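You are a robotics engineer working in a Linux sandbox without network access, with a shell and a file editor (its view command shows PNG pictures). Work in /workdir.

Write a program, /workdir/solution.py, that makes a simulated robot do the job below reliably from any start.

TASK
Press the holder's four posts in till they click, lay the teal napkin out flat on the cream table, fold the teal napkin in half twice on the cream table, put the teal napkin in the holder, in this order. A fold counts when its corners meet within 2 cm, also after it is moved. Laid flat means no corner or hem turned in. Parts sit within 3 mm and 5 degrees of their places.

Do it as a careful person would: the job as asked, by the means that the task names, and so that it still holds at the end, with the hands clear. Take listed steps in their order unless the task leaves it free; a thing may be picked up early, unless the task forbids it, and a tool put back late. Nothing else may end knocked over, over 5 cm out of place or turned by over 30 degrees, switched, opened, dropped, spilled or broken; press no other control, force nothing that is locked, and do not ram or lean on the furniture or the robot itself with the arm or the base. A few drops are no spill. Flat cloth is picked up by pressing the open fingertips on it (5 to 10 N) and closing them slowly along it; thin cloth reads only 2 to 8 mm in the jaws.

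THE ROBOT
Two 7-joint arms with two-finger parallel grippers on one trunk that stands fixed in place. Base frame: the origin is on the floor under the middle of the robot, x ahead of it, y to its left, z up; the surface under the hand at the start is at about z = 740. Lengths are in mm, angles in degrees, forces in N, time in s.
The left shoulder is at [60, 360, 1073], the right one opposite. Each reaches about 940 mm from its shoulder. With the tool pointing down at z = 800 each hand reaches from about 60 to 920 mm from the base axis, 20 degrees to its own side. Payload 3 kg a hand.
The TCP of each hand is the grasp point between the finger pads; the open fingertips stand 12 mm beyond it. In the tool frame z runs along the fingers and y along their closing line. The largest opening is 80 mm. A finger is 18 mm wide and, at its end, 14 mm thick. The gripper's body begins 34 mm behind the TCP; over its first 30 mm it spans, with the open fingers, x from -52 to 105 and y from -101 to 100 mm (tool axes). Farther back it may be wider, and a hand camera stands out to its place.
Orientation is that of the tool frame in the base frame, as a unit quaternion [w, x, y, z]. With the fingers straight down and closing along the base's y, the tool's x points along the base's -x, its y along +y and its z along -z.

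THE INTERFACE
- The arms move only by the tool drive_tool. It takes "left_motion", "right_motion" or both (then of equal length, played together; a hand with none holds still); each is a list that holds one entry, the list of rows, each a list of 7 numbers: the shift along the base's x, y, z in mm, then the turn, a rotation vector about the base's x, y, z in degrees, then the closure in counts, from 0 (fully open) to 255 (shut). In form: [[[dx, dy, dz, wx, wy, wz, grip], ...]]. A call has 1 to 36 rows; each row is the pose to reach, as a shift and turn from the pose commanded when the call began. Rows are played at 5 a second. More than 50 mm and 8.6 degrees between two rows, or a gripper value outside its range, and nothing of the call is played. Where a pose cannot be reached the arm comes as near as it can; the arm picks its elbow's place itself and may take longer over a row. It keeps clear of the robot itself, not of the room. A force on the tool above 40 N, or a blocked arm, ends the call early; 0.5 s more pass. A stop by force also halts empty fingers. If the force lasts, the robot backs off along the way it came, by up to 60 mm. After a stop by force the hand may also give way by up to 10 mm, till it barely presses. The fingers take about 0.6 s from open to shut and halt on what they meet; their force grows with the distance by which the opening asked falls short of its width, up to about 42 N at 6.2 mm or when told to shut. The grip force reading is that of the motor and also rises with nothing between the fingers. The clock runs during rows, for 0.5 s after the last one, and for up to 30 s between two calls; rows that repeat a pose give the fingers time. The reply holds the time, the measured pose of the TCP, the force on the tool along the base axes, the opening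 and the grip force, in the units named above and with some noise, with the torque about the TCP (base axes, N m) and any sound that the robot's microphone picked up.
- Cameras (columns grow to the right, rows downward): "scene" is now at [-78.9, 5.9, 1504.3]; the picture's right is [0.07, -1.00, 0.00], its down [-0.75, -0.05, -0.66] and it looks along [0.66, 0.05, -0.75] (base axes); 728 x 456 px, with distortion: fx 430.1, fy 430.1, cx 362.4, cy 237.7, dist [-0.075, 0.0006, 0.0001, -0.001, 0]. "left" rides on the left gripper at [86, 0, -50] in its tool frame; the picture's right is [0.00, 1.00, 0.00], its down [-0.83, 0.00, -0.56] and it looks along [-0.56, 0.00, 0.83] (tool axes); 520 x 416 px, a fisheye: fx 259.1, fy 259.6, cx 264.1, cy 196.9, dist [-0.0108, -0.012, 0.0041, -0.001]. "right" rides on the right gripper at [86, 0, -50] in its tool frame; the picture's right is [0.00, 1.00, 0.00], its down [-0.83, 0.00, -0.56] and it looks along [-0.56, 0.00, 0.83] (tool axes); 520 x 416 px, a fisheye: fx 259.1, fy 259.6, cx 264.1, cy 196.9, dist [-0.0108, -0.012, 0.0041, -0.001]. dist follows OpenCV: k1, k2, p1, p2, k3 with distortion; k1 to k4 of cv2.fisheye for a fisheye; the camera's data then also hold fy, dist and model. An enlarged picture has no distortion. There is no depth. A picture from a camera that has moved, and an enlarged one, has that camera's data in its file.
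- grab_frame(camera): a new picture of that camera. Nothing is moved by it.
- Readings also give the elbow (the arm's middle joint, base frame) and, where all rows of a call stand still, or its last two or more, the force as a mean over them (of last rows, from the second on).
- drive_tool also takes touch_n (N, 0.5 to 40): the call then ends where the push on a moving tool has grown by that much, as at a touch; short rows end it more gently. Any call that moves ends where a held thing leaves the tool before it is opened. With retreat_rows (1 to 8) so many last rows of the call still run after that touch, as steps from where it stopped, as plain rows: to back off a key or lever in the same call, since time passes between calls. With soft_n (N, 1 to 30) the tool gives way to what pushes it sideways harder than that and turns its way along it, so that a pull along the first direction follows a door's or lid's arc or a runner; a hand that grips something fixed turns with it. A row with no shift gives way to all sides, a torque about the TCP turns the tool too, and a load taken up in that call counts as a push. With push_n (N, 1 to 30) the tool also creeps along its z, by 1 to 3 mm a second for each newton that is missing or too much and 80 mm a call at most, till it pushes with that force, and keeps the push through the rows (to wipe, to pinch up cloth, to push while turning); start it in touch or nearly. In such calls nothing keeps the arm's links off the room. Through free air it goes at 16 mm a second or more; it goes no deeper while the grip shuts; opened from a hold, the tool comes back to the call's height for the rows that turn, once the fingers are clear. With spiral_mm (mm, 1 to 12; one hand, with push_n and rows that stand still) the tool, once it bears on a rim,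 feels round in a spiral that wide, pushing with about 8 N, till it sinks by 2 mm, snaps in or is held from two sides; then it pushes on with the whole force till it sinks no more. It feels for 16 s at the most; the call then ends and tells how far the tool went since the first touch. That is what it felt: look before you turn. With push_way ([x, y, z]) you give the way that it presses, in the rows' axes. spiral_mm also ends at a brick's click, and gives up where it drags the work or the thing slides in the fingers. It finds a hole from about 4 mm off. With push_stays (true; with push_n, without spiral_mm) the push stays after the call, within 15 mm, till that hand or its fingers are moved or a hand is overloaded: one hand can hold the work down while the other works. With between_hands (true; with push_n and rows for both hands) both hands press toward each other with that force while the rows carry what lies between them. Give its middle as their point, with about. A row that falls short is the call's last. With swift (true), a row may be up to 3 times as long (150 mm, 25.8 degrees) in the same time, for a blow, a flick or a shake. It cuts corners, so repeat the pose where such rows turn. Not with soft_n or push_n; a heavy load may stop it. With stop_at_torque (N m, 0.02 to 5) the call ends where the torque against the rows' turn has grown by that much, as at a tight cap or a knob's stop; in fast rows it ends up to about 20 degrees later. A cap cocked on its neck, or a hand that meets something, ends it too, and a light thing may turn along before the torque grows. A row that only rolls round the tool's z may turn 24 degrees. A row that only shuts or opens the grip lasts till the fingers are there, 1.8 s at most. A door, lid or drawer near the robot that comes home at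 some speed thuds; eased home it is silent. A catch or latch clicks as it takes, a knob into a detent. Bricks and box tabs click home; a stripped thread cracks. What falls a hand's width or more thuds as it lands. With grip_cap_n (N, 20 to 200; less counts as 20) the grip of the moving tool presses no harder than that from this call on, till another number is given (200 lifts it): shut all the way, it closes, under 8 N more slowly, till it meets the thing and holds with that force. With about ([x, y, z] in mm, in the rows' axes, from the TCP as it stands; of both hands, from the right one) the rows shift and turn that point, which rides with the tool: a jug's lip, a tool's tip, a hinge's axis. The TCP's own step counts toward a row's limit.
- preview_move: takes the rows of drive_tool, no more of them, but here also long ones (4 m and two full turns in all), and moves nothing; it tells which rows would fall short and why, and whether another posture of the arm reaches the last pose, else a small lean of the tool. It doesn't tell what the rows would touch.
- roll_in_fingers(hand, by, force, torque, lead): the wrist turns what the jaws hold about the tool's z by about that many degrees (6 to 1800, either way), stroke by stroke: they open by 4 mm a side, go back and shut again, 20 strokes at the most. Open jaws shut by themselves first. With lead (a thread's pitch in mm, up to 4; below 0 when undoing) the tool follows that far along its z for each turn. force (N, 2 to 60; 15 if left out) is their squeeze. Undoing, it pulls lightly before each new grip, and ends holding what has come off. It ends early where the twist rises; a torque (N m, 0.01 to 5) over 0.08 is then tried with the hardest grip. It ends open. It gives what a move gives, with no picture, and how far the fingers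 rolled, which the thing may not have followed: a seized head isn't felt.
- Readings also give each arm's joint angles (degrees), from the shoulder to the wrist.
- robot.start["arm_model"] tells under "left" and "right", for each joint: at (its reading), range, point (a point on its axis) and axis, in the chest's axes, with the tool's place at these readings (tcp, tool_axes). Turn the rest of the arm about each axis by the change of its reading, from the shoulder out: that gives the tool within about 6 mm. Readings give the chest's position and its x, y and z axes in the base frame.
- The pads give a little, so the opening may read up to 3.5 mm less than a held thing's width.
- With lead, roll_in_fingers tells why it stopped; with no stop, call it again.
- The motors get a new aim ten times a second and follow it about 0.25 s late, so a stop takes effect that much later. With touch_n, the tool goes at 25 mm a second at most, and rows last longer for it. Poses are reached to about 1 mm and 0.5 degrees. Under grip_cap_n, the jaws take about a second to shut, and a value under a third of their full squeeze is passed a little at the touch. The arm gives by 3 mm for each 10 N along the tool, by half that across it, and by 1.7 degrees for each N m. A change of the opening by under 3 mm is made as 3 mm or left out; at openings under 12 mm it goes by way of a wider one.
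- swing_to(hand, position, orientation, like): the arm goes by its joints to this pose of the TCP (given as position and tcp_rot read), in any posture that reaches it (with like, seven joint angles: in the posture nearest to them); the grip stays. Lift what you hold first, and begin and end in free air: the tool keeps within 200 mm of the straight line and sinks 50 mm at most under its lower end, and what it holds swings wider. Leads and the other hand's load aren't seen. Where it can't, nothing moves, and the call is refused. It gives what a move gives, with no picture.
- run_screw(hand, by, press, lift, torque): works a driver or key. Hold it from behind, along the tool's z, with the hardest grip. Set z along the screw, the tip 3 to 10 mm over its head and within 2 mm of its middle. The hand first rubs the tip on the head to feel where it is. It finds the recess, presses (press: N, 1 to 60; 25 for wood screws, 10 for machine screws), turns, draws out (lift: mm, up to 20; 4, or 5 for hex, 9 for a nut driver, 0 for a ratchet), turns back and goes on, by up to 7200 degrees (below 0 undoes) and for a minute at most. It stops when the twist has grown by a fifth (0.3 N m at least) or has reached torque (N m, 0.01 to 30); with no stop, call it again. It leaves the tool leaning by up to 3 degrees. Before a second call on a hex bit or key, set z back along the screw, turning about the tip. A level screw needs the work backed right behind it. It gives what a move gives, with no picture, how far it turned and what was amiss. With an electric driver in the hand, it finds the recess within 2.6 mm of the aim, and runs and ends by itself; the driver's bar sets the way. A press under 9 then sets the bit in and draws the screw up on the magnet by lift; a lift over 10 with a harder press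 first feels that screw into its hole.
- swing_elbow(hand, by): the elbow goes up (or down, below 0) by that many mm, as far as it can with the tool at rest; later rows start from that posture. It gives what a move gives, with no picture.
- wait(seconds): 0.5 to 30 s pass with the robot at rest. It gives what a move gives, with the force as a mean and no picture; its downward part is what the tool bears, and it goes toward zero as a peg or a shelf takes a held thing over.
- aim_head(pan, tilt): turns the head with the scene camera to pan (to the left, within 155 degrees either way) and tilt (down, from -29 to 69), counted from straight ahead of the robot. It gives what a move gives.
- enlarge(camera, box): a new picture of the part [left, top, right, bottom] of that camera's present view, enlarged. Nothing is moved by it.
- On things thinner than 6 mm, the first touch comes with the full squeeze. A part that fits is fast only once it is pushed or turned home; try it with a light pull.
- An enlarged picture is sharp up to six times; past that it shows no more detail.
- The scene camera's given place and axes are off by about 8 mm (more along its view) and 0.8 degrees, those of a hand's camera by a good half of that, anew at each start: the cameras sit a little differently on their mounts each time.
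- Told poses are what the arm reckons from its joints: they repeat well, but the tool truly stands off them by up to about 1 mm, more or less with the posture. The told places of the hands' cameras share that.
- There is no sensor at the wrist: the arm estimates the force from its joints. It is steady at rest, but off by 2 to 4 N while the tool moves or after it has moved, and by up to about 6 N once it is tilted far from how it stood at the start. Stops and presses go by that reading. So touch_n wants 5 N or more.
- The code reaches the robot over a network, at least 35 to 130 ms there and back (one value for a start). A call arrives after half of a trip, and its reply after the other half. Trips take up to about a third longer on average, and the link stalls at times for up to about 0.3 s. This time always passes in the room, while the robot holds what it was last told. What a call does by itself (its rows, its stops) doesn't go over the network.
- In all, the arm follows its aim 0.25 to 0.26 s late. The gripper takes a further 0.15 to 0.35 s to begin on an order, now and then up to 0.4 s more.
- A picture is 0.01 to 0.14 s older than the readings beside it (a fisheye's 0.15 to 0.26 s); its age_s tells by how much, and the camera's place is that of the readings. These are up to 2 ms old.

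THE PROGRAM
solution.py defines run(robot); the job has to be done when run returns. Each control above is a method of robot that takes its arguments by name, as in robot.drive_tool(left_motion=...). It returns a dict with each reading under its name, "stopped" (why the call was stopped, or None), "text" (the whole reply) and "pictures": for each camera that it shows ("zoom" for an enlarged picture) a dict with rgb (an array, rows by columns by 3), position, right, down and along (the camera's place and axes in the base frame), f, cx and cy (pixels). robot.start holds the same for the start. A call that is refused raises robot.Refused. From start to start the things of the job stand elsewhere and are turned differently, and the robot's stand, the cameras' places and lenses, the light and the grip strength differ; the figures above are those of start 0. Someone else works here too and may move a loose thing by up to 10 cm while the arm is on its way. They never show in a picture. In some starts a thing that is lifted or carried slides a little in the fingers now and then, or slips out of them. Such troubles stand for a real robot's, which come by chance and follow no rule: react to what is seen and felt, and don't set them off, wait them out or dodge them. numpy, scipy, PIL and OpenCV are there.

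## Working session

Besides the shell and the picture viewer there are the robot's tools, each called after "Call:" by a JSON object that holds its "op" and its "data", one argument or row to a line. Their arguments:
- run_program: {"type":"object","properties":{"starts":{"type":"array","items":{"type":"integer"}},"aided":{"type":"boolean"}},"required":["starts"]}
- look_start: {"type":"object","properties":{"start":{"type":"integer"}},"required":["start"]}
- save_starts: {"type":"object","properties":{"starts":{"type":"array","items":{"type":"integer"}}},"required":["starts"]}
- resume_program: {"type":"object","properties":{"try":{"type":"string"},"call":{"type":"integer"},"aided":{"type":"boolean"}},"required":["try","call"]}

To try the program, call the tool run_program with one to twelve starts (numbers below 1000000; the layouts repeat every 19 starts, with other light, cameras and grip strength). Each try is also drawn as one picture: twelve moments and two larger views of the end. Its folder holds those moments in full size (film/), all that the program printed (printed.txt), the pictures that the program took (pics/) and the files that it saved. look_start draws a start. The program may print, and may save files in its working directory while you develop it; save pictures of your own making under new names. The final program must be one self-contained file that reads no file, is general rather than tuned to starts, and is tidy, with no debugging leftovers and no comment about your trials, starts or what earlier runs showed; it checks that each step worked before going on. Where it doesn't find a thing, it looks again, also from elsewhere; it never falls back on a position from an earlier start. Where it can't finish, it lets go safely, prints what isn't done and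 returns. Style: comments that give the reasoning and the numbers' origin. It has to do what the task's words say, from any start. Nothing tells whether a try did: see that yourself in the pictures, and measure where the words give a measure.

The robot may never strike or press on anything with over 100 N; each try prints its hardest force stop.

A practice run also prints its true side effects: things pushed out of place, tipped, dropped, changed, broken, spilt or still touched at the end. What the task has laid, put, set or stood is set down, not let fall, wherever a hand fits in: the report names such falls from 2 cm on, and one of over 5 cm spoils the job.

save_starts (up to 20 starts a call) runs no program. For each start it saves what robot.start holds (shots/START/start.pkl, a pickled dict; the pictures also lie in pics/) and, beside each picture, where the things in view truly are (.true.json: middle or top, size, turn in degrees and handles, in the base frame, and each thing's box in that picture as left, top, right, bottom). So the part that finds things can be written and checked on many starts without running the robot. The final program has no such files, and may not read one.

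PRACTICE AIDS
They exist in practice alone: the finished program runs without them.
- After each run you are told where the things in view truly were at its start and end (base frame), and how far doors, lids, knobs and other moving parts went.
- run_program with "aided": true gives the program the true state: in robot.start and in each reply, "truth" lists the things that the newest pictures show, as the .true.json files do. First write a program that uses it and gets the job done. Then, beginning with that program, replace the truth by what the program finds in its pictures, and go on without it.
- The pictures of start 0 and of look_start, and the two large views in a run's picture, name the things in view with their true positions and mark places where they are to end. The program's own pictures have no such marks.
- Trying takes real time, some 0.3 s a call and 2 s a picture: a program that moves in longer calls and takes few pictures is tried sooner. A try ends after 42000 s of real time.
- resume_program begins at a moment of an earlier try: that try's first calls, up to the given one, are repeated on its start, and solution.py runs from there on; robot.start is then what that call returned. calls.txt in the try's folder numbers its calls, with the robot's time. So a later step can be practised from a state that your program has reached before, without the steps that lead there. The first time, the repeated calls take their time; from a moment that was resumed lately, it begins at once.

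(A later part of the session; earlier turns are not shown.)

```bash
cd /workdir; src/lg.sh runs/018_start9 1,60 150 | cut -c1-170; grep -c ELBOW runs/03[1-6]*/log.txt; sed -n 75,135p src/b_vision.py
```

```text
SEE round0 area 81.7 [([[460, 135, 742], [603, -129, 741], [634, 13, 748], [736, 135, 741]], 0.59, 782)] t 380.2
 choice [0, 1] (48.8234244885043, {'left': <[502.2 119.9 752. ] yaw -18>, 'right': <[ 626.3 -101. 752. ] yaw 73 lean [ -8.3 -26.7]>}, {'left': 41.8392
 pinch left <[502.2 119.9 752. ] yaw -18> jaws 45 push 7 z 753.5 8.5 753.6 6.2 w 2 2
 pinch right <[ 626.3 -101. 752. ] yaw 73 lean [ -8.3 -26.7]> jaws 45 push 7 z 756.6 6.5 756.6 7.5 w 1.8 1.8
 stretch 244 [(-1.6), (-0.5)] [2, 1.8]
 stretch 253 [(-2.6), (0.2)] [2, 1.8]
 stretch 260 [(-7), (6.5)] [2.1, 1.8]
 hang [([[423, 176, 1168], [447, -43, 1119], [454, -79, 822], [437, 222, 839]], 0.08, 1168)]
 laid [<[772.7 203.4 759.4] yaw 42>, <[773.9 -49.4 762. ] yaw -60>] [2, 1.8] [([-1.4, -1.7, 2. ]), ([-0.8, 0.2, 8.8])]
SEE round1 area 117.7 [([[736, 176, 744], [777, -56, 763], [488, -91, 741], [499, 276, 750]], 0.84, 781)] t 449.4
 choice [2, 3] (4.764053594955729, {'left': <[531. 245.8 752. ] yaw -52>, 'right': <[513.4 -68.3 752. ] yaw 42>}, {'left': 38.26754607427398, 'right':
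 pinch left <[531. 245.8 752. ] yaw -52> jaws 45 push 7 z 754 5.6 754 8.5 w 1.8 1.8
 pinch right <[513.4 -68.3 752. ] yaw 42> jaws 45 push 7 z 754 3.6 753.8 7.6 w 2 2
 stretch 297 [(-14.8), (12.2)] [2, 2.2]
 hang [([[423, 245, 819], [448, -106, 826], [427, -55, 1141], [418, 202, 1131]], 0.09, 1159)]
 laid [<[773.2 221.4 759.4] yaw 38>, <[773.5 -67.5 761.8] yaw -44>] [1.8, 2] [([ 0.5, -6.8, 0.3]), ([0. , 4.4, 4.4])]
SEE round2 area 113 [([[473, 252, 744], [483, -122, 742], [749, -98, 747], [743, 198, 741]], 0.84, 762)] t 506.2
 choice [0, 1] (4.4048617770397245, {'left': <[506.4 219.9 752. ] yaw -45>, 'right': <[512.8 -98.7 752. ] yaw 47>}, {'left': 43.16767729115429, 'right
 pinch left <[506.4 219.9 752. ] yaw -45> jaws 45 push 7 z 753.9 11.4 753.9 5.3 w 2 2
 pinch right <[512.8 -98.7 752. ] yaw 47> jaws 45 push 7 z 753.9 4.8 754 6.4 w 2 2
 stretch 296 [(-25.3), (25.4)] [5.7, 2.5]
 hang [([[418, 196, 1162], [438, -44, 1158], [471, -91, 839], [472, 264, 836]], 0.1, 1166)]
 laid [<[772. 218.3 758.3] yaw 43>, <[770.9 -64.9 758. ] yaw -44>] [2.7, 2.2] [([ -2.1, -14.7, -0.8]), ([-0.4, 16.3, 2.8])]
SEE last area 115.2 [([[735, 202, 751], [758, -59, 765], [482, -86, 741], [494, 280, 745]], 0.84, 770)] t 569
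runs/031_start9/log.txt:0
runs/032_start9/log.txt:0
runs/033_start9/log.txt:0
runs/034_start9/log.txt:0
runs/035_start9/log.txt:1
runs/036_start9/log.txt:1
def box_edges(view, feature, pose, size, top_z, reach, light=None):
    """Points (place, side) of a flat box's outline, where the feature falls off outward."""
    corners = placed(rectangle(*size), pose)
    steps = np.arange(-reach, reach + 0.01, 0.25)
    found = []
    for side in range(4):
        a, b = corners[side], corners[(side + 1) % 4]
        out = -left_of(unit(b - a))
        # Where the camera sees the side face, the outline is that face's lower edge. A dark face runs
        # into its shadow there, so with `light` given the step from the top to the face is taken.
        slant = (view.eye[:2] - a) @ out / (view.eye[2] - top_z)
        image, z = (light, top_z) if light is not None and slant > 0.2 else (feature, TABLE_Z if slant > 0 else top_z)
        count = int(dist(a, b) / 4)
        feet = a + np.linspace(0.08, 0.92, count)[:, None] * (b - a)
        lines = feet[:, None] + steps[:, None] * out
        lines = np.dstack([lines, np.full(lines.shape[:2], z)])
        fall = -ndimage.gaussian_filter1d(view.sample(lines, image), 3.0, order=1, mode="nearest")
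        fall = ndimage.uniform_filter1d(fall, 3, axis=0)
        for row, i in enumerate(fall.argmax(1)):
            if 0 < i < len(steps) - 1 and fall[row, i] > 0.012 and seen(view, lines[row, i]):
                found.append((lines[row, i, :2], side))
    return found


def fit_box(view, feature, pose, size, top_z, reaches, slack, light=None):
    """A flat box's pose from its outline, and how many points of each side lie within `slack` of it."""
    for reach in reaches:
        edges = box_edges(view, feature, pose, size, top_z, reach, light)
        if len(edges) < 30:
            return pose, np.zeros(4, int)
        points, sides = np.array([e[0] for e in edges]), np.array([e[1] for e in edges])
        halves = np.where(sides % 2 == 0, size[1], size[0]) / 2

        def misfit(q):
            outward = np.array([heading(q[2] - 90 + 90 * s) for s in range(4)])[sides]
            return np.sum((points - q[:2]) * outward, axis=1) - halves

        pose = optimize.least_squares(misfit, pose, loss="soft_l1", f_scale=slack / 2).x
        fit = optimize.least_squares(misfit, pose, loss="cauchy", f_scale=slack / 2)
        pose = fit.x
    return pose, np.bincount(sides[np.abs(fit.fun) < slack], minlength=4)


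def find_holder(view, cream, table):
    """The holder's pose, or None. Glare gives parts of it the table's tint, so its outline decides."""
    chart = Chart(table, np.array([370.0, 520.0]), 3.0)
    grid = chart.grid(HOLDER_Z - 5)
    t = tints(view, cream)
    wood = np.clip(np.minimum(t[..., 0] / 0.2, 0.2 - t[..., 2] / 0.4), 0, 1)
    score = view.sample(grid, wood) * (seen(view, grid) & chart.mask(placed(rectangle(*TABLE_SIZE), table)))
    pose, share = best_rectangle(chart, score, (HOLDER_SIDE,) * 2, np.arange(-45.0, 45.0, 2.0), 20.0)
    if share < 0.3:
        return None
    outline = np.clip((t[..., 0] - 0.6 * t[..., 2]) / 0.5, 0, 1) * (t[..., 0] > -0.1)
    pose, counts = fit_box(view, outline, pose, (HOLDER_SIDE,) * 2, HOLDER_Z, (28.0, 12.0, 8.0), 4.0, t[..., 2])
    log("   holder", pose, round(share, 2), counts)  # DEV
    return pose if min(counts[0] + counts[2], counts[1] + counts[3]) >= 20 else None


def find_hole(view, guess, reach):
    """The middle of the dark hole within `reach` of a guess, or None."""
```

```bash
cd /workdir; grep ELBOW runs/035_start9/log.txt | cut -c1-150; cat src/dev.py | head -14; cat > /tmp/bd.py <<'E'
import sys,pickle,glob,numpy as np
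sys.path.insert(0,'/workdir/src'); from dev import load_mod
m=load_mod()
np.set_printoptions(precision=2,suppress=True,linewidth=200)
for r in sys.argv[1:]:
  for s in pickle.load(open(f'/workdir/runs/{r}/seen.pkl','rb')):
    if s['camera']!='scene' or s['tag'] not in('flat','fold1'): continue
    v=m.View(s['picture'],s['mount']); o=m.Outline(v,s['cream'],s['table']); t=m.tints(v,s['cream'],0.5)
    C=np.array(s['truth']['own_corners'])[:,:2]
    for k in range(4 if s['tag']=='flat' else 2):
        a=m.heading(o.box[2]+(90*k if s['tag']=='flat' else 180*k)); S=(o.points-o.box[:2])@a; c=(o.points-o.box[:2])@m.left_of(a)
        e=o.points[(S>S.max()-25)&(abs(c)<abs(c).max()-30)]
        def band(ds): p=e[:,None]+np.array(ds)[:,None]*a; return np.median(v.sample(np.dstack([p,np.full(p.shape[:2],742.)]),t).mean(1),0)
        print(r,s['tag'],round(m.angle_of(a)),'B' if (C[0]-o.box[:2])@a>0 else '-',band([3,5,7])-band([15,18,21]))
E
python /tmp/bd.py 020_start9 024_start9 033_start9 031_start9
```

```text
      ELBOW [296.9, 412.0, 1291.9] <[709.3 222.4 944.9] yaw -90 lean [-0.1  0.2]> [-26.6, 36.8, 46.0, 97.8, -30.5, 58.7, -59.4]
import sys,glob,json,pickle,os
sys.path.insert(0,'/workdir/src')
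import numpy as np, cv2
def load_mod():
    import types
    m=types.ModuleType('sol')
    src='\n'.join(open(p).read() for p in sorted(glob.glob('/workdir/src/[a-y]_*.py')))
    open('/tmp/sol_dev.py','w').write(src)
    exec(compile(src,'/tmp/sol_dev.py','exec'),m.__dict__); m.log=lambda *a: (print(*a) if os.environ.get('V') else None)
    return m
def pic(path):
    path=path[:-4] if path.endswith('.png') else path
    p=json.load(open(path+'.json'))
    for k in ('position','right','down','along','dist'):
020_start9 flat -1 - [-0.06 -0.02 -0.06]
020_start9 flat 89 B [-0.08 -0.03 -0.15]
020_start9 flat 179 B [-0.07 -0.01 -0.19]
020_start9 flat -91 - [-0.02 -0.   -0.05]
024_start9 flat -1 - [-0.07 -0.02 -0.06]
024_start9 flat 89 B [-0.08 -0.03 -0.15]
024_start9 flat 179 B [-0.08 -0.01 -0.21]
024_start9 flat -91 - [-0.02 -0.   -0.03]
024_start9 fold1 89 B [-0.08 -0.02 -0.17]
024_start9 fold1 -91 - [-0.02  0.01 -0.08]
033_start9 fold1 44 B [-0.11 -0.04 -0.12]
033_start9 fold1 -136 - [-0.01  0.   -0.04]
031_start9 fold1 43 B [-0.11 -0.04 -0.14]
031_start9 fold1 -137 - [-0.01  0.01 -0.05]
```

```bash
cd /workdir; cat /tmp/ed.py; cp src/f_cloth.py /tmp/f_old.py; cp src/g_napkin.py /tmp/g_old.py
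python - <<'E'
import re
def sub(p,a,b):
    s=open(p).read(); assert s.count(a)==1,(p,a,s.count(a)); open(p,'w').write(s.replace(a,b))
A='src/a_core.py'; E_='src/e_shape.py'; C='src/c_room.py'
sub(A,'''        swing = Rotation.from_rotvec([self.lean[1], -self.lean[0], 0.0], degrees=True)
        return (swing * Rotation.from_euler("z", self.yaw, degrees=True)).as_matrix() @ DOWN
''','''        swing, turn = (cv2.Rodrigues(np.radians(v))[0] for v in ([self.lean[1], -self.lean[0], 0], [0, 0, self.yaw]))
        return swing @ turn @ DOWN
''')
sub(A,'''    def play(self, rows, **options):''','''    @staticmethod
    def row(p0, rot0, p, rot, opening):
        turn = Rotation.from_matrix(rot @ rot0.T).as_rotvec(degrees=True)
        return [*map(float, p - p0), *map(float, turn), int(round(255 * (1 - opening / FULL_OPEN)))]

    def can_follow(self, way):
        """Whether the robot's own preview finds a list of {hand: pose} within reach and clear of itself."""
        motions = {hand + "_motion": [[self.row(self.pose(hand).p, self.rot(hand), poses[hand].p, poses[hand].rot, 0)
                                       for poses in way]] for hand in way[0]}
        try:
            text = self.robot.preview_move(**motions)["text"]
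        except self.robot.Refused as e:
            log("      preview refused", e)  # DEV
            return False
        if "fall short" in text: log("      preview", text.replace("\\n", " | ")[:200])  # DEV
        return "fall short" not in text

    def play(self, rows, **options):''')
sub(A,'''                    turn = Rotation.from_matrix(rot @ rot0.T).as_rotvec(degrees=True)
                    out.append([*map(float, p - p0), *map(float, turn),
                                int(round(255 * (1 - opening / FULL_OPEN)))])
''','''                    out.append(self.row(p0, rot0, p, rot, opening))
''')
sub(E_,'''CELL = 83.0         # the teal of a cell
HEM = 5.0           # the pale border outside the teal
''','''CELL = 84.0         # the teal of a cell
LINE = 9.0          # the pale line on two sides of each cell; so two hems have a pale border and two have none
''')
sub(E_,'''        self.level = level
''','''        self.view, self.cream, self.level = view, cream, level
''')
sub(E_,'''            self.length, self.width = max(sides) + 2 * HEM, min(sides) + 2 * HEM
''','''            self.length, self.width = max(sides), min(sides)
''')
s=open(E_).read(); s=s[:s.index('    def shift_to')]+'''    def side(self, angle):
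        """The way out from the box's side that faces nearest to that angle, and how far out that side lies."""
        turn = 90 * round((angle - self.box[2]) / 90)
        return heading(self.box[2] + turn), (self.width if turn % 180 else self.length) / 2

    def bordered_way(self, along):
        """Of a direction and its opposite, the one whose hem has the pale border: darker and bluer than the table."""
        image = tints(self.view, self.cream, 0.5)
        own = (self.points - self.box[:2]) @ np.array([along, left_of(along)]).T

        def paleness(sign):
            hem = self.points[(sign * own[:, 0] > np.max(sign * own[:, 0]) - 25)
                              & (np.abs(own[:, 1]) < np.abs(own[:, 1]).max() - 30)]
            lines = hem[:, None] + sign * np.array([3, 5, 7, 15, 18, 21])[:, None] * along
            t = self.view.sample(np.dstack([lines, np.full(lines.shape[:2], self.level)]), image)
            return np.median(np.sum((t[:, :3] - t[:, 3:])[..., [0, 2]], axis=(1, 2)))

        log("  border", round(paleness(1) / 3, 2), round(paleness(-1) / 3, 2))  # DEV
        return min((1, -1), key=paleness) * along

    def shift_to(self, view, cream, place):
        """How far a closer view puts the cloth round that place from here, and how well the two then agree."""
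        patch, wide = Chart(place, 90.0, 1.5), Chart(place, 111.0, 1.5)
        grid = patch.grid(self.level)
        close = (teal_in(view, cream, grid) - 0.5) * seen(view, grid)
        cells = self.chart.cells(wide.grid(0)).astype(np.float32)
        own = cv2.remap(self.teal.astype(np.float32), cells[..., 0], cells[..., 1], cv2.INTER_LINEAR) - 0.5
        _, best, _, cell = cv2.minMaxLoc(cv2.matchTemplate(own, close.astype(np.float32), cv2.TM_CCORR))
        return patch.origin - wide.places(cell), best / max(np.sum(close ** 2), 1.0)


def find_line(view, cream, place, across):
    """The middle of the pale line that runs by a place, square to `across`; or None."""
    steps = np.arange(-30.0, 30.1, 0.5)
    grid = place + steps[:, None] * across + np.arange(-8.0, 8.1, 2.0)[:, None, None] * left_of(across)
    tint = np.median(view.sample(np.dstack([grid, np.full(grid.shape[:2], TABLE_Z + 3)]), tints(view, cream))[..., 0], 0)
    teal, peak = np.median(tint), ndimage.uniform_filter1d(tint, 12).argmax()
    pale = ndimage.label(tint > (teal + tint[peak]) / 2)[0]
    line = steps[pale == pale[peak]]
    log("  line", round(teal, 2), round(tint[peak], 2), line.min(), line.max())  # DEV
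    if tint[peak] - teal < 0.12 or not 0.4 * LINE < np.ptp(line) < 1.8 * LINE:
        return None
    return place + line.mean() * across
'''
open(E_,'w').write(s)
E
cat > src/f_cloth.py <<'E'
# ---- Handling cloth ----

PINCH_JAWS = 44.0           # narrower jaws raise no ridge in a cloth this stiff
PINCH_PUSH = 7.0            # the task gives 5 to 10 N
HOLDING = 0.9               # one layer reads about 1.8 in the jaws, empty ones up to 0.7
TOUCH_Z = TABLE_Z + TIP     # the TCP with the fingertips on the table
FINGER = (18.0, 14.0)       # a fingertip's width and thickness


class Pinch:
    """Where open jaws come down on the cloth, and the angle across which they close, give or take `slack`.

    With a sweep, the hand shifts that way as they close, so that one finger stands still and the other rakes.
    """

    def __init__(self, place, angle, jaws=PINCH_JAWS, sweep=(0.0, 0.0), slack=0, push=PINCH_PUSH):
        self.place, self.angle, self.jaws, self.slack, self.push = np.array(place), angle, jaws, slack, push
        self.sweep = np.array(sweep) * jaws / 2


class Hold:
    """The hands that hold the cloth, moving as one body; its angle is square to the line between them."""

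    def __init__(self, poses):
        places = [pose.p[:2] for pose in poses.values()]
        self.middle, self.gap = np.mean(places, 0), dist(places[0], places[-1])
        self.angle = wrap(angle_of(places[0] - places[-1]) - 90) if len(poses) == 2 else 0.0
        self.yaws = {hand: pose.yaw - self.angle for hand, pose in poses.items()}

    def poses(self, middle, z, angle):
        """The hands' poses there, leaning along that angle as little as their reach allows; or None."""
        ahead = heading(angle)
        for lean in (0, 8, -8, 16, -16, 24, -24, 32, 40, 48, 56):
            poses = {hand: Pose(at(middle + SIDE[hand] * self.gap / 2 * left_of(ahead), z), yaw + angle, lean * ahead)
                     for hand, yaw in self.yaws.items()}
            if all(reaches(hand, pose) for hand, pose in poses.items()):
                return poses
        return None

    def lift_way(self, middle, z, angle):
        """Up by 200 mm at the most, and on in an even turn to that place."""
        low = min(z, TOUCH_Z + 200)
        return [self.poses(self.middle + t * (middle - self.middle), low + t * (z - low),
                           self.angle + t * (angle - self.angle)) for t in np.linspace(0, 1, 5)]


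def dip(tilt):
    """How far under the TCP a tilted finger's lowest edge lies."""
    return TIP * math.cos(math.radians(tilt)) + FINGER[0] / 2 * math.sin(math.radians(abs(tilt)))


class Hands:
    """Pinches, carries and lets go of the napkin."""

    def __init__(self, room):
        self.room, self.rig = room, room.rig
        self.pinches = {}

    # -- planning --

    def footprint(self, pose, below=np.inf):
        """The outline from above of the hand's body, or of its part below that height."""
        body = pose.p + HAND_BODY @ pose.rot.T
        return cv2.convexHull(np.vstack([body[body[:, 2] < below], pose.p])[:, :2].astype(np.float32))

    def clear(self, hand, pose, jaws=PINCH_JAWS):
        """Whether a hand may stand there: within reach, and off the walls, the block, the holder and its posts."""
        if not reaches(hand, pose) or self.room.wall_gap(pose) < 0:
            return False
        fingers = placed(rectangle(FINGER[0] + 8, jaws + 2 * FINGER[1] + 8), (*pose.p[:2], pose.yaw)).astype(np.float32)
        if pose.p[2] < HOLDER_Z + TIP - 1 and any(
                cv2.intersectConvexConvex(fingers, placed(rectangle(*size), where).astype(np.float32))[0] > 0
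                for size, where in ((BLOCK_SIZE, self.room.block), ((HOLDER_SIDE,) * 2, self.room.holder))):
            return False
        top = POST_FOOT_Z + POST_LENGTH
        return pose.p[2] > top + TIP + 5 or all(
            cv2.pointPolygonTest(outline, tuple(map(float, post)), True) < -POST_RADIUS - 6
            for post in placed(HOLES, self.room.holder)
            for outline in (fingers, self.footprint(pose, top + 2)))

    def apart(self, poses):
        """Whether the hands keep 15 mm between them."""
        outlines = [self.footprint(pose) for pose in poses]
        return all(cv2.pointPolygonTest(one, tuple(map(float, p)), True) < -15
                   for one, other in itertools.permutations(outlines, 2)
                   for t in (0, 0.25, 0.5, 0.75) for p in (other + t * (np.roll(other, 1, 0) - other))[:, 0])

    def stances(self, hand, pinch):
        """(cost, pose) of the best ways in which a hand can make that pinch."""
        out = []
        for turn in range(-pinch.slack, pinch.slack + 1, 30):
            for half in range(-2, 3):
                yaw = wrap(pinch.angle, 180) + turn + 180 * half
                poses = (tilted(at(pinch.place, self.room.level_at(pinch.place) + dip(tilt)), yaw, tilt)
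                         for tilt in (0, 12, -15, 25, -28))
                pose = next((pose for pose in poses if self.clear(hand, pose, pinch.jaws)), None)
                if pose is not None:
                    out.append((0.3 * abs(turn) + abs(pose.tilt) + 0.1 * abs(yaw - bearing(hand, pinch.place)), pose))
        return sorted(out, key=lambda option: option[0])[:7]

    def plan(self, pinches, route):
        """The best poses for {hand: pinch} from which `route` finds the hold a clear way; or None."""
        options = itertools.product(*(self.stances(hand, pinch) for hand, pinch in pinches.items()))
        previews = 0
        for option in sorted(options, key=lambda option: sum(cost for cost, _ in option)):
            poses = {hand: pose for hand, (_, pose) in zip(pinches, option)}
            way = self.apart(poses.values()) and route(Hold(poses))
            if way and all(way) and all(self.clear(hand, pose) for stop in way for hand, pose in stop.items()):
                above = [{hand: self.rig.pose(hand).blend(pose.at_height(TRAVEL_Z + 30), t) for hand, pose in poses.items()}
                         for t in (0.5, 1)]
                if self.rig.can_follow(above + [poses] + way):
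                    return poses
                previews += 1
                if previews == 3:
                    break
        return None

    # -- moving --

    def holds(self, hand):
        return self.rig.width(hand) > HOLDING

    def poses(self, hands=None):
        return {hand: self.rig.pose(hand) for hand in hands or self.pinches}

    def shift(self, by, hands=None, **options):
        return self.rig.go({hand: pose.moved(by) for hand, pose in self.poses(hands).items()}, **options)

    def hover(self, pinches, poses):
        """Takes the open hands to over their poses; False if they didn't get there."""
        self.pinches = pinches
        jaws = max(pinch.jaws for pinch in pinches.values())
        self.rig.follow({h: [pose.at_height(TRAVEL_Z + 30), pose.at_height(TRAVEL_Z)] for h, pose in poses.items()},
                        speed=225, opening=jaws, rest=1)
        for hand in poses:
            self.room.mind_elbow(hand)
        return all(dist(self.rig.pose(h).p, pose.at_height(TRAVEL_Z).p) < 8 for h, pose in poses.items())

    def press(self, force, hands):
        """Lets the hands creep down till they push with that force."""
        for _ in range(5):
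            self.rig.play({h: [(None, self.rig.opening[h])] * 5 for h in hands}, push_n=force, push_way=STRAIGHT_DOWN)
            if min(self.rig.force(hand)[2] for hand in hands) > 0.7 * force:
                break

    def work_jaws(self, opening, shifts, rows, **options):
        """Takes the jaws evenly to an opening while each hand of {hand: shift} shifts level."""
        steps = np.r_[np.linspace(0, 1, rows + 1)[1:], 1, 1]
        self.rig.play({h: [(pose.moved(at(t * shifts[h], 0)), (1 - t) * self.rig.opening[h] + t * opening) for t in steps]
                       for h, pose in self.poses(shifts).items()}, **options)

    def pinch(self, poses, jaws=None):
        """From above, presses the fingers on the cloth, closes them and lifts a little; True if all hold."""
        push = max(pinch.push for pinch in self.pinches.values())
        self.rig.go({h: pose.moved(30 * UP) for h, pose in poses.items()}, speed=150, opening=jaws)
        self.rig.go({h: pose.moved(10 * UP) for h, pose in poses.items()}, speed=40)
        self.press(push, poses)
        off = [(self.rig.pose(h).p - poses[h].p) for h in poses]; f = [self.rig.force(h)[2] for h in poses]  # DEV
        self.work_jaws(0.0, {h: self.pinches[h].sweep for h in poses}, 8, push_n=push, push_way=STRAIGHT_DOWN)
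        self.shift(15 * UP, poses, speed=60)
        log("  pinch", *poses.values(), "off", *off, "F", np.array(f), "w", [self.rig.width(h) for h in poses], "t", self.rig.now["time_s"])  # DEV
        return all(map(self.holds, poses))

    def carry(self, way, speed, rest=1):
        """Takes the hands through a list of {hand: pose}; True if they get to its end and still hold.

        A call ends early where a hand loses its hold or an elbow has to dodge, so it goes on from there.
        """
        way = list(filter(None, way))
        for _ in range(4):
            way = [self.poses()] + way
            reply = self.rig.follow({h: [poses[h] for poses in way[1:]] for h in self.pinches}, speed, rest=rest)
            now = self.poses()
            if all(dist(now[h].p, way[-1][h].p) < 8 for h in now):
                return all(map(self.holds, now))
            log("  short", now, [l for l in reply["text"].splitlines() if "out of reach" in l])  # DEV
            if max(np.linalg.norm(self.rig.force(hand)) for hand in now) > 25:
                break
            detours = [sum(dist(a[h].p, now[h].p) + dist(now[h].p, b[h].p) - dist(a[h].p, b[h].p) for h in now)
                       for a, b in zip(way, way[1:])]
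            way = way[int(np.argmin(detours)) + 1:]
        return False

    def draw_taut(self, most):
        """Parts the hands slowly till the cloth pulls or they are `most` apart; taut cloth takes 1.5 N a mm."""
        hold = Hold(self.poses())

        def part(by, **options):
            way = at(left_of(heading(hold.angle)) * by / 2, 0)
            return self.rig.go({h: pose.moved(SIDE[h] * way) for h, pose in self.poses().items()}, **options)

        if len(self.pinches) == 2 and hold.gap < most and part(most - hold.gap, speed=14, touch_n=6)["stopped"]:
            f = [self.rig.force(h)[1] for h in HANDS]  # DEV
            part(-8, speed=40)
            log("  taut", round(hold.gap), round(Hold(self.poses()).gap), np.array(f), np.array([self.rig.force(h)[1] for h in HANDS]))  # DEV

    def let_go(self, shifts=None, iron=False):
        """Opens the jaws and rises. To iron, the fingers open pressed on the cloth, which draws a corner out."""
        if iron:
            self.press(5, self.pinches)
        self.work_jaws(max(pinch.jaws for pinch in self.pinches.values()),
                       shifts or {h: -pinch.sweep for h, pinch in self.pinches.items()}, 6,
                       **(dict(push_n=5, push_way=STRAIGHT_DOWN) if iron else {}))
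        self.shift(40 * UP, speed=80)
        self.rig.go({h: pose.at_height(max(pose.p[2], TRAVEL_Z + 55)) for h, pose in self.poses().items()})
E
cat > src/g_napkin.py <<'E'
# ---- Steps 2 to 4: the napkin ----

WIDEST_HOLD = 340.0     # two corners of a hem are held about 310 apart
NEAREST_X = 310.0       # the hands fold up no closer to the trunk


class Napkin:
    """Lays the napkin flat, folds it twice and puts it in the holder."""

    def __init__(self, room):
        self.room, self.rig, self.hands = room, room.rig, Hands(room)
        self.near = room.table[0] - TABLE_SIZE[0] / 2
        self.lane = 0.0
        self.last_held = []
        self.chance = np.random.default_rng(0)

    def clear_lane(self):
        """Slides the holder to the table's right edge; the work is done between it and the block."""
        room = self.room
        room.slide_holder(np.array([np.clip(room.holder[0], self.near + 150, 660),
                                    room.table[1] - TABLE_SIZE[1] / 2 + 142, 90 * round(room.holder[2] / 90)]), 15.0, 8.0)
        room.refind_block()
        right = placed(rectangle(HOLDER_SIDE, HOLDER_SIDE), room.holder)[:, 1].max()
        left = placed(rectangle(*BLOCK_SIZE), room.block)[:, 1].min()
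        self.lane = min(right + 280, max((right + left) / 2, left - 225))
        log("lane", round(self.lane), "near", round(self.near), "between", round(right), round(left)); dump_state(room)  # DEV

    def see(self, tag="", level=TABLE_Z + 2):
        """The napkin's outline from the head, which turns if it has to search."""
        room = self.room
        room.park()
        for aim in HEAD_AIMS:
            view, cream = room.look_from(aim), room.cream["scene"]
            rough = Outline(view, cream, room.table, level)
            if rough.found:
                low, high = rough.points.min(0) - 60, rough.points.max(0) + 60
                view = self.rig.enlarge(view, [(x, y, level) for x in (low[0], high[0]) for y in (low[1], high[1])])
                outline = Outline(view, cream, room.table, level)
                if outline.found:
                    keep(room, tag, view); log("SEE", tag, outline.box.round(), round(outline.length), round(outline.width), "fill", round(outline.fill, 3), "area", round(outline.area / 1000), "C", sum(t.true for t in outline.tips), told(self.rig), "t", round(self.rig.now["time_s"]))  # DEV
                    return outline
        raise Trouble("the napkin is not to be seen")

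    def sight(self, outline, pinches, poses):
        """Hovers and returns each hand's (view, shift of the cloth from the outline); None if that fails."""
        if not self.hands.hover(pinches, poses):
            log("  hover failed", self.hands.poses())  # DEV
            return None
        sights = {}
        for hand, pinch in pinches.items():
            view = self.room.look(hand)
            shift, agreement = outline.shift_to(view, self.room.cream[hand], pinch.place)
            keep(self.room, "hover", view, hand); log("  shift", hand, shift, round(agreement, 2))  # DEV
            if agreement < 0.5:     # it has been moved; cloth that is in its place scores 0.8 and more
                return None
            sights[hand] = view, shift
        return sights

    def lay_way(self, hold, end, angle, length, way=1):
        """The way that lays a cloth of that hanging length down behind the hands, which stop at `end`.

        Where the reach allows, the hem first touches on a slope of 1 in 3, so it trails and cannot tuck under.
        """
        ahead = way * heading(angle)
        for lead in (125, 90, 60, 35):
            start = end - (length + lead) * ahead
            if start[0] > NEAREST_X and hold.poses(start, TOUCH_Z + length + 28, angle):
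                break
        marks = ((length + lead, length + 8), (length - 5, length - 35), (35, 30), (0, 8))
        return start, [hold.poses(end - back * ahead, TOUCH_Z + z, angle) for back, z in marks]

    # -- laying it flat --

    def is_flat(self, outline):
        """A full square with four true corners; a hem turned in takes 23 mm off a side."""
        return (sum(tip.true for tip in outline.tips) == 4 and outline.fill > 0.945
                and outline.area > 0.945 * (NAPKIN - LINE) ** 2)

    def tip_worth(self, tip):
        return 3.0 if tip.true else np.interp(tip.opening, (60, 100, 140), (1.6, 1.0, 0.2))

    def pair_worth(self, a, b):
        """How likely two tips are the ends of one hem; from those the napkin hangs flat."""
        span, line = dist(a.place, b.place), unit(b.place - a.place)
        worth = self.tip_worth(a) + self.tip_worth(b) + np.interp(span, (150, 340, 390, 430), (0, 1.5, 1.5, -3))
        # A true corner's hems run off at 135 degrees to its way out.
        worth += sum(1.5 for tip, way in ((a, line), (b, -line)) if tip.true and -0.88 < tip.out @ way < -0.45)
        if self.last_held and all(min(dist(tip.place, p) for p in self.last_held) < 90 for tip in (a, b)):
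            worth -= 4.0
        return worth

    def tip_pinch(self, tip):
        return Pinch(tip.place - 30 * tip.out, angle_of(tip.out), slack=90)

    def hem_pinches(self, left, right, inward):
        """Each hand rakes its corner along the hem, so that nothing is left beyond the fingers to turn over."""
        along = unit(left.place - right.place)
        return {hand: Pinch(tip.place - SIDE[hand] * (PINCH_JAWS / 2 + 3) * along + 4 * inward,
                            angle_of(inward), sweep=-SIDE[hand] * along)
                for hand, tip in (("left", left), ("right", right))}

    def moves(self, outline):
        """(worth, pinches, angle, way) of the ways to take the napkin up and lay it down more open."""
        moves = []
        for left, right in itertools.permutations(outline.tips, 2):
            span, angle = dist(left.place, right.place), wrap(angle_of(left.place - right.place) - 90)
            # With the right hand before the left arm, the left elbow would go out to the wall.
            if span < 190 or not (-60 if span > 300 else -30) < angle < 100:
                continue
            worth = self.pair_worth(left, right) - abs(angle) / 90
            moves.append((worth, {"left": self.tip_pinch(left), "right": self.tip_pinch(right)}, 0, 1))
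            way = 1 if (left.out + right.out) @ heading(angle) > 0 else -1
            if (left.true and right.true and 300 < span < 385 and abs(left.out @ right.out) < 0.55
                    and outline.area > 0.6 * NAPKIN ** 2):
                # A hem is drawn the way it faces, so the cloth doesn't turn over in the fingers.
                moves.append((worth + 4, self.hem_pinches(left, right, -way * heading(angle)), 0, way))
        for tip, hand, angle in itertools.product(outline.tips, HANDS, (-35, -15)):
            moves.append((self.tip_worth(tip) - 1 - angle / 70, {hand: self.tip_pinch(tip)}, angle, 1))
        # Some chance keeps a move that achieved nothing from coming again and again.
        return sorted(moves, key=lambda move: -move[0] - self.chance.random())

    def spread(self, outline, pinches, angle, way):
        """Takes the napkin up by those pinches, draws it taut and lays it down; False if no way is found."""
        hands = self.hands
        length = NAPKIN - 10 if len(pinches) == 2 else 450.0
        end = np.array([max(780, self.near + 400) if way > 0 else max(400, self.near + 20), self.lane])
        end[1] += 200 * heading(angle)[1]

        def route(hold):
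            start = self.lay_way(hold, end, angle, length, way)[0]
            lift = hold.lift_way(start, TOUCH_Z + length + 28, angle)
            hold.gap = hold.gap and max(hold.gap, 300.0 if any(pinches["left"].sweep) else WIDEST_HOLD)
            return lift + self.lay_way(hold, end, angle, length, way)[1]

        poses = hands.plan(pinches, route)
        if poses is None:
            return False
        log(" move", "hem" if any(next(iter(pinches.values())).sweep) else "tips", way, {h: p.place.astype(int) for h, p in pinches.items()})  # DEV
        sights = self.sight(outline, pinches, poses)
        if sights is None:
            return True
        poses = {hand: pose.moved(at(sights[hand][1], 0)) for hand, pose in poses.items()}
        hands.pinch(poses)
        for hand, pose in poses.items():
            deeper = pose.moved(at(18 * unit(outline.middle - pose.p[:2]), 0))
            if not hands.holds(hand) and hands.clear(hand, deeper, 56.0):
                hands.pinch({hand: deeper}, 56.0)
        if all(map(hands.holds, poses)):
            hands.carry(route(Hold(hands.poses()))[:5], 200)
            hands.draw_taut(WIDEST_HOLD)
            log("  hang", round(Hold(hands.poses()).gap), [self.rig.width(h) for h in poses], told(self.rig))  # DEV
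            hands.carry(self.lay_way(Hold(hands.poses()), end, angle, length, way)[1], 130)
        self.last_held = [pose.p[:2] for pose in hands.poses().values()]
        iron = IRON(self.room) and any(next(iter(pinches.values())).sweep)  # DEV
        hands.let_go(iron=iron)
        return True

    def open_further(self, outline):
        if not any(self.spread(outline, *move[1:]) for move in self.moves(outline)):
            raise Trouble("no part of the napkin can be reached")

    # -- folding --

    def fold(self, outline, across, insets, jaws, middle, angle):
        """Halves the napkin: both hands pinch the crease and lift it, so the halves hang together, and lay it down.

        `across` is about the direction square to the crease. The folded cloth comes to lie round `middle`,
        with the crease toward `angle`. False if nothing was moved.
        """
        hands, half = self.hands, NAPKIN / 2 - 5
        end = middle + 73 * heading(angle)
        ahead = outline.side(across)[0]
        along, reach = outline.side(across + 90)

        def route(hold):
            start, lay = self.lay_way(hold, end, angle, half)
            return hold.lift_way(start, TOUCH_Z + half + 25, angle) + lay

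        for inset in insets:
            pinches = {hand: Pinch(outline.box[:2] + SIDE[hand] * (reach - inset[hand]) * along, angle_of(along), jaws, push=9)
                       for hand in HANDS}
            poses = hands.plan(pinches, route)
            if poses and (inset is insets[-1] or not any(pose.tilt for pose in poses.values())):
                break
        sights = poses and self.sight(outline, pinches, poses)
        if not sights:
            log("  no fold", poses)  # DEV
            return False
        # The napkin's middle runs along one edge of its middle line: the edge toward the bordered hem.
        offset = LINE / 2 * outline.bordered_way(ahead)
        for hand, (view, shift) in sights.items():
            place = pinches[hand].place + shift
            line = find_line(view, self.room.cream[hand], place - SIDE[hand] * 10 * along, ahead)
            place = place + offset + (0 if line is None else (line - place) @ ahead * ahead)
            poses[hand] = poses[hand].moved(at(place - pinches[hand].place, 0))
        log("  centring", centring(self.rig, poses, ahead, offset))  # DEV
        if hands.pinch(poses):
            way = route(Hold(hands.poses()))
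            hands.carry(way[:5], 120, rest=4)
            log("  hang", [self.rig.width(h) for h in HANDS], told(self.rig))  # DEV
            hands.carry(way[5:], 110)
        # The trailing fingers stand still as the jaws open, so the crease falls forward.
        hands.let_go(dict.fromkeys(HANDS, jaws / 2 * heading(angle)))
        return True

    def fold_first(self, outline):
        """Lays the strip aslant: the hands can't stand behind each other as close as the second fold needs."""
        insets = [{"left": 18, "right": right} for right in (18, 32, 46, 60)]
        return self.fold(outline, 0, insets, 60.0, np.array([max(575, self.near + 215), self.lane - 20]), -50)

    def fold_second(self, outline):
        """Wider jaws, for the lower layer's ridge rises less than the upper one's."""
        inset = dict.fromkeys(HANDS, outline.width / 2 - 78)
        return self.fold(outline, outline.box[2], [inset], 72.0, np.array([575.0, 165.0]), 0)

    def is_strip(self, outline):
        return 345 < outline.length < 385 and 170 < outline.width < 200 and outline.fill > 0.91

    def is_square(self, outline):
        return outline.length < 202 and outline.width > 165 and outline.fill > 0.925

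    # -- into the holder --

    def fetch_holder(self):
        """Slides the holder to where both hands reach it, to the right of the folded napkin."""
        room = self.room
        room.slide_holder(np.array([np.clip(room.holder[0], self.near + 150, 590), -140.0, 90 * round(room.holder[2] / 90)]))

    def load(self, outline):
        """Rakes up the closed edge, which wraps all four layers, and lays the napkin down between the posts."""
        hands, holder = self.hands, self.room.holder
        out, reach = outline.side(0)
        angle = wrap(holder[2], 90)
        pinches = {hand: Pinch(outline.box[:2] + (reach - 20) * out + SIDE[hand] * 72 * left_of(out),
                               angle_of(out) + 90, 54.0, -out, push=9) for hand in HANDS}
        hang = 150.0
        marks = ((-100, hang + 75), (-100, hang + 10), (-80, hang - 8), (42, 36), (60, 14))

        def route(hold):
            lay = [hold.poses(holder[:2] + s * heading(angle), HOLDER_Z + TIP + z, angle) for s, z in marks]
            lift = hold.lift_way(holder[:2] + marks[0][0] * heading(angle), HOLDER_Z + TIP + marks[0][1], angle)
            return [hold.poses(hold.middle, HOLDER_Z + TIP + marks[0][1], hold.angle)] + [
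                poses and {h: pose.at_height(HOLDER_Z + TIP + marks[0][1]) for h, pose in poses.items()} for poses in lift[1:]] + lay[1:]

        poses = hands.plan(pinches, route)
        sights = poses and self.sight(outline, pinches, poses)
        if not sights:
            log("  no load", poses)  # DEV
            return False
        if hands.pinch({hand: pose.moved(at(sights[hand][1], 0)) for hand, pose in poses.items()}):
            way = route(Hold(hands.poses()))
            hands.carry(way[:5], 120, rest=4)
            log("  hang", [self.rig.width(h) for h in HANDS], told(self.rig), *hands.poses().values()); self.rig.look("scene")  # DEV
            hands.carry(way[5:], 70)
        hands.let_go(dict.fromkeys(HANDS, 20 * heading(angle)))
        return True

    def is_loaded(self, outline):
        own = (outline.points - self.room.holder[:2]) @ np.array([heading(self.room.holder[2]), heading(self.room.holder[2] + 90)]).T
        return np.abs(own).max() < 125 and outline.length < 205 and outline.width > 145 and outline.fill > 0.88

    def run(self):
        """Each step is checked by a look; where one has failed, the napkin is laid flat again."""
        steps = ((self.is_flat, self.fold_first), (self.is_strip, self.fold_second), (self.is_square, self.load))
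        self.clear_lane()
        done = 0
        for _ in range(40):
            outline = self.see(f"s{done}", HOLDER_Z + 6 if done == 3 else TABLE_Z + 2)
            if done == 3 and self.is_loaded(outline):
                return
            if done < 3 and steps[done][0](outline):
                if done == 2:
                    self.fetch_holder()
                    outline = self.see("fetched")
                if any(steps[done][1](outline if k == 0 else self.see("again")) for k in range(2)):
                    done += 1
                    continue
                outline = self.see("stuck")
            if done:
                self.clear_lane()
                outline, done = self.see("redo"), 0
            self.open_further(outline)
        raise Trouble("the napkin is not folded and in the holder")
E
python - <<'E'
def sub(p,a,b):
    s=open(p).read(); assert s.count(a)==1,(p,a,s.count(a)); open(p,'w').write(s.replace(a,b))
C='/workdir/src/c_room.py'
sub(C,'''        for pan, tilt in ((8, 44), (20, 52), (-8, 52), (8, 36)):
            if dist(self.rig.now["head pan, tilt"], (pan, tilt)) > 1:
                self.rig.note(self.rig.robot.aim_head(pan=pan, tilt=tilt))
            view, cream = self.look("scene"), self.cream["scene"]
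''','''        for aim in HEAD_AIMS:
            view, cream = self.look_from(aim), self.cream["scene"]
''')
sub(C,'''    def look_closely(self, outline):''','''    def look_from(self, aim):
        """The head's view with that pan and tilt."""
        if dist(self.rig.now["head pan, tilt"], aim) > 1:
            self.rig.note(self.rig.robot.aim_head(pan=aim[0], tilt=aim[1]))
        return self.look("scene")

    def look_closely(self, outline):''')
sub(C,'''TRAVEL_Z = 890.0''','''HEAD_AIMS = ((8, 44), (20, 52), (-8, 52), (8, 36))     # the first takes in the whole table
TRAVEL_Z = 890.0''')
open('/workdir/src/zdev.py','a').write('''def told(rig):
    n=nap(rig)
    if n is None: return ''
    C=np.array(n['own_corners']); d=lambda i,j: round(dist(C[i],C[j]))
    return f"| open {n['lies_open']} top {n['top_z']:.0f} hems {d(0,1)} {d(1,2)} {d(2,3)} {d(3,0)} diag {d(0,2)} {d(1,3)} z {C[:,2].astype(int)}"
def centring(rig,poses,ahead,offset):
    C=corners(rig)
    if C is None: return ''
    C=C[:,:2]; s=C@ahead; lo,hi=C[s<s.mean()],C[s>=s.mean()]; a=left_of(ahead); out=[]
    for h,p in poses.items():
        f=lambda S: np.interp(p.p[:2]@a,*zip(*sorted((c@a,c@ahead) for c in S))) if np.ptp(S@a)>100 else (S@ahead).mean()
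        out.append(round(p.p[:2]@ahead-(f(lo)+f(hi))/2,1))
    return out,'border ok' if (C[0]-C.mean(0))@offset>0 else 'BORDER WRONG'
IRON=lambda room: int(room.table[1]+room.block[0])%2
''')
open('/workdir/src/z13.py','w').write('''def run(robot):
    room=Room(robot); restore(room); n=Napkin(room)
    try:
        n.run(); room.slide_holder(room.home); n.see('end',HOLDER_Z+6)
    except Trouble as e: print('trouble',e)
''')
open('/workdir/src/z14.py','w').write('''def run(robot):
    room=Room(robot); restore(room); n=Napkin(room); n.lane=82
    n.fetch_holder(); n.load(n.see('square')); o=n.see('loaded',HOLDER_Z+6); log(n.is_loaded(o)); log(room.slide_holder(room.home)); n.see('end',HOLDER_Z+6)
''')
E
python src/build.py z14.py state=016_start9; tail -1 runs/035_start9/calls.txt
```

```text
def sub(path, old, new, cnt=1):
    t=open(path).read()
    assert t.count(old)>=1, (path, old[:60])
    open(path,'w').write(t.replace(old,new) if cnt==0 else t.replace(old,new,cnt))
def between(path, a, b, new):
    t=open(path).read(); i=t.index(a); j=t.index(b,i) if b else len(t)
    open(path,'w').write(t[:i]+new+t[j:])
A,B,C,D,E_,F,G=['/workdir/src/%s.py'%n for n in('a_core','b_vision','c_room','d_posts','e_shape','f_cloth','g_main')]
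1937 lines
488 863.3 s enlarge
```

Call:
{"op": "resume_program", "data": {
  "try": "runs/035_start9",
  "call": 488,
  "aided": true
}}

```text
start 9: the program crashed; ended at 942 s after 51 calls; force stops 0; side effects: none; picture: runs/039_start9/film.png
truly, at the start (base frame, mm): napkin holder middle [627.0, -216.0, 749.0], turned -7.0 degrees; beech post middle [588.0, 363.0, 778.0], turned -69.0 degrees; beech post middle [634.0, 382.0, 778.0], turned -69.0 degrees; beech post middle [681.0, 400.0, 778.0], turned -69.0 degrees; beech post middle [727.0, 418.0, 778.0], turned -69.0 degrees; teal napkin middle [584.0, 126.0, 763.0], its own corners [[520.0, 113.0, 741.0], [644.0, 35.0, 742.0], [511.0, 170.0, 769.0], [506.0, 239.0, 741.0]], 17% lying open; cream table top [670.0, 20.0, 740.0], turned -90.0 degrees; holder top [627.0, -216.0, 758.0], turned -7.0 degrees; drilled block middle [658.0, 391.0, 749.0], turned -69.0 degrees
truly, at the end (base frame, mm): napkin holder middle [589.0, -140.0, 749.0], turned 1.0 degrees; beech post middle [591.0, -262.0, 779.0], turned -160.0 degrees; beech post middle [711.0, -138.0, 779.0], turned -150.0 degrees; beech post middle [467.0, -142.0, 779.0], turned -115.0 degrees; beech post middle [587.0, -18.0, 779.0], turned -159.0 degrees; teal napkin middle [589.0, -131.0, 761.0], its own corners [[503.0, -44.0, 759.0], [513.0, -40.0, 765.0], [495.0, -44.0, 763.0], [496.0, -42.0, 759.0]], 25% lying open; cream table top [670.0, 20.0, 740.0], turned -90.0 degrees; holder top [589.0, -140.0, 758.0], turned 1.0 degrees; drink can ring pull middle [603.0, -623.0, 1024.0], turned to -0.0 degrees (shut 0.0, open 100.0); drink can middle [598.0, -620.0, 968.0], turned -120.0 degrees
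truly, parts that move: drink can ring pull turns from 0 (shut) to 100 (open) degrees: -0 at the start, -0 to -0 on the way, -0 at the end
Traceback (most recent call last):
  File "solution.py", line 1934, in run
    n.fetch_holder(); n.load(n.see('square')); o=n.see('loaded',HOLDER_Z+6); log(n.is_loaded(o)); log(room.slide_holder(room.home)); n.see('end',HOLDER_Z+6)
                                                                                                      ~~~~~~~~~~~~~~~~~^^^^^^^^^^^
  File "solution.py", line 833, in slide_holder
    self.refind_holder()
    ~~~~~~~~~~~~~~~~~~^^
  File "solution.py", line 793, in refind_holder
    raise Trouble("the holder is no longer to be seen")
<run_path>.Trouble: the holder is no longer to be seen
```

```bash
cd /workdir; R=$(ls -d runs/* | tail -1); tail -5 $R/printed.txt; src/lg.sh $R 1,40 220; python src/sheet.py ${R#runs/} 4 390 left right zoom scene
```

```text
    self.refind_holder()
    ~~~~~~~~~~~~~~~~~~^^
  File "solution.py", line 793, in refind_holder
    raise Trouble("the holder is no longer to be seen")
<run_path>.Trouble: the holder is no longer to be seen
 slide: holder [ 621.4 -334. -2.8] goal [ 590. -140. 0.] [([621, -335, 749], 0, -3)] t 863.3
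 grip right <[ 626.4 -212.9 792. ] yaw 13> w 13.9 t 875
 slid <[ 627.4 -213.1 792. ] yaw 13> <[590. -19. 792.] yaw 16> [ 0.9 -4. -0.1] [0.24, -0.01, -0.02]
 slide: holder [ 603.4 -141. 5. ] goal [ 590. -140. 0.] [([602, -141, 749], 0, 5)] t 886
 grip right <[ 613.4 -263.1 792. ] yaw 13> w 13.7 t 897.5
 slid <[ 613.9 -261.6 792. ] yaw 13> <[ 590. -261. 792.] yaw 8> [ 1.9 -0.7 0.2] [0.2, 0.23, 0.12]
 slide: holder [ 590.2 -139.3 0.7] goal [ 590. -140. 0.] [([589, -140, 749], 0, 1)] t 905.4
SEE square [622. 152. -4.] 190 183 fill 0.948 area 33 C 4 | open 0.26 top 757 hems 6 4 4 6 diag 7 4 z [741 745 744 741] t 905
 shift left [-18. 3.] 0.9
 shift right [-6. 4.5] 0.91
 pinch <[684.7 220.7 752. ] yaw -94> <[685.9 78.6 752. ] yaw 86> off [ 0.8 -0.2 3.3] [ 1. -0.1 2.8] F [9.5 7.7] w [11.3, 9.7] t 919.2
 hang [11.2, 9.7] | open 0.06 top 1004 hems 35 27 4 5 diag 9 30 z [820 847 825 823] <[489.2 -69.4 994.7] yaw -94> <[ 491. -211.7 994.9] yaw 86>
SEE loaded [ 590. -134. 0.] 192 178 fill 0.939 area 32 C 4 | open 0.25 top 778 hems 12 19 5 7 diag 9 18 z [759 765 763 759] t 942
True
14 pictures
```

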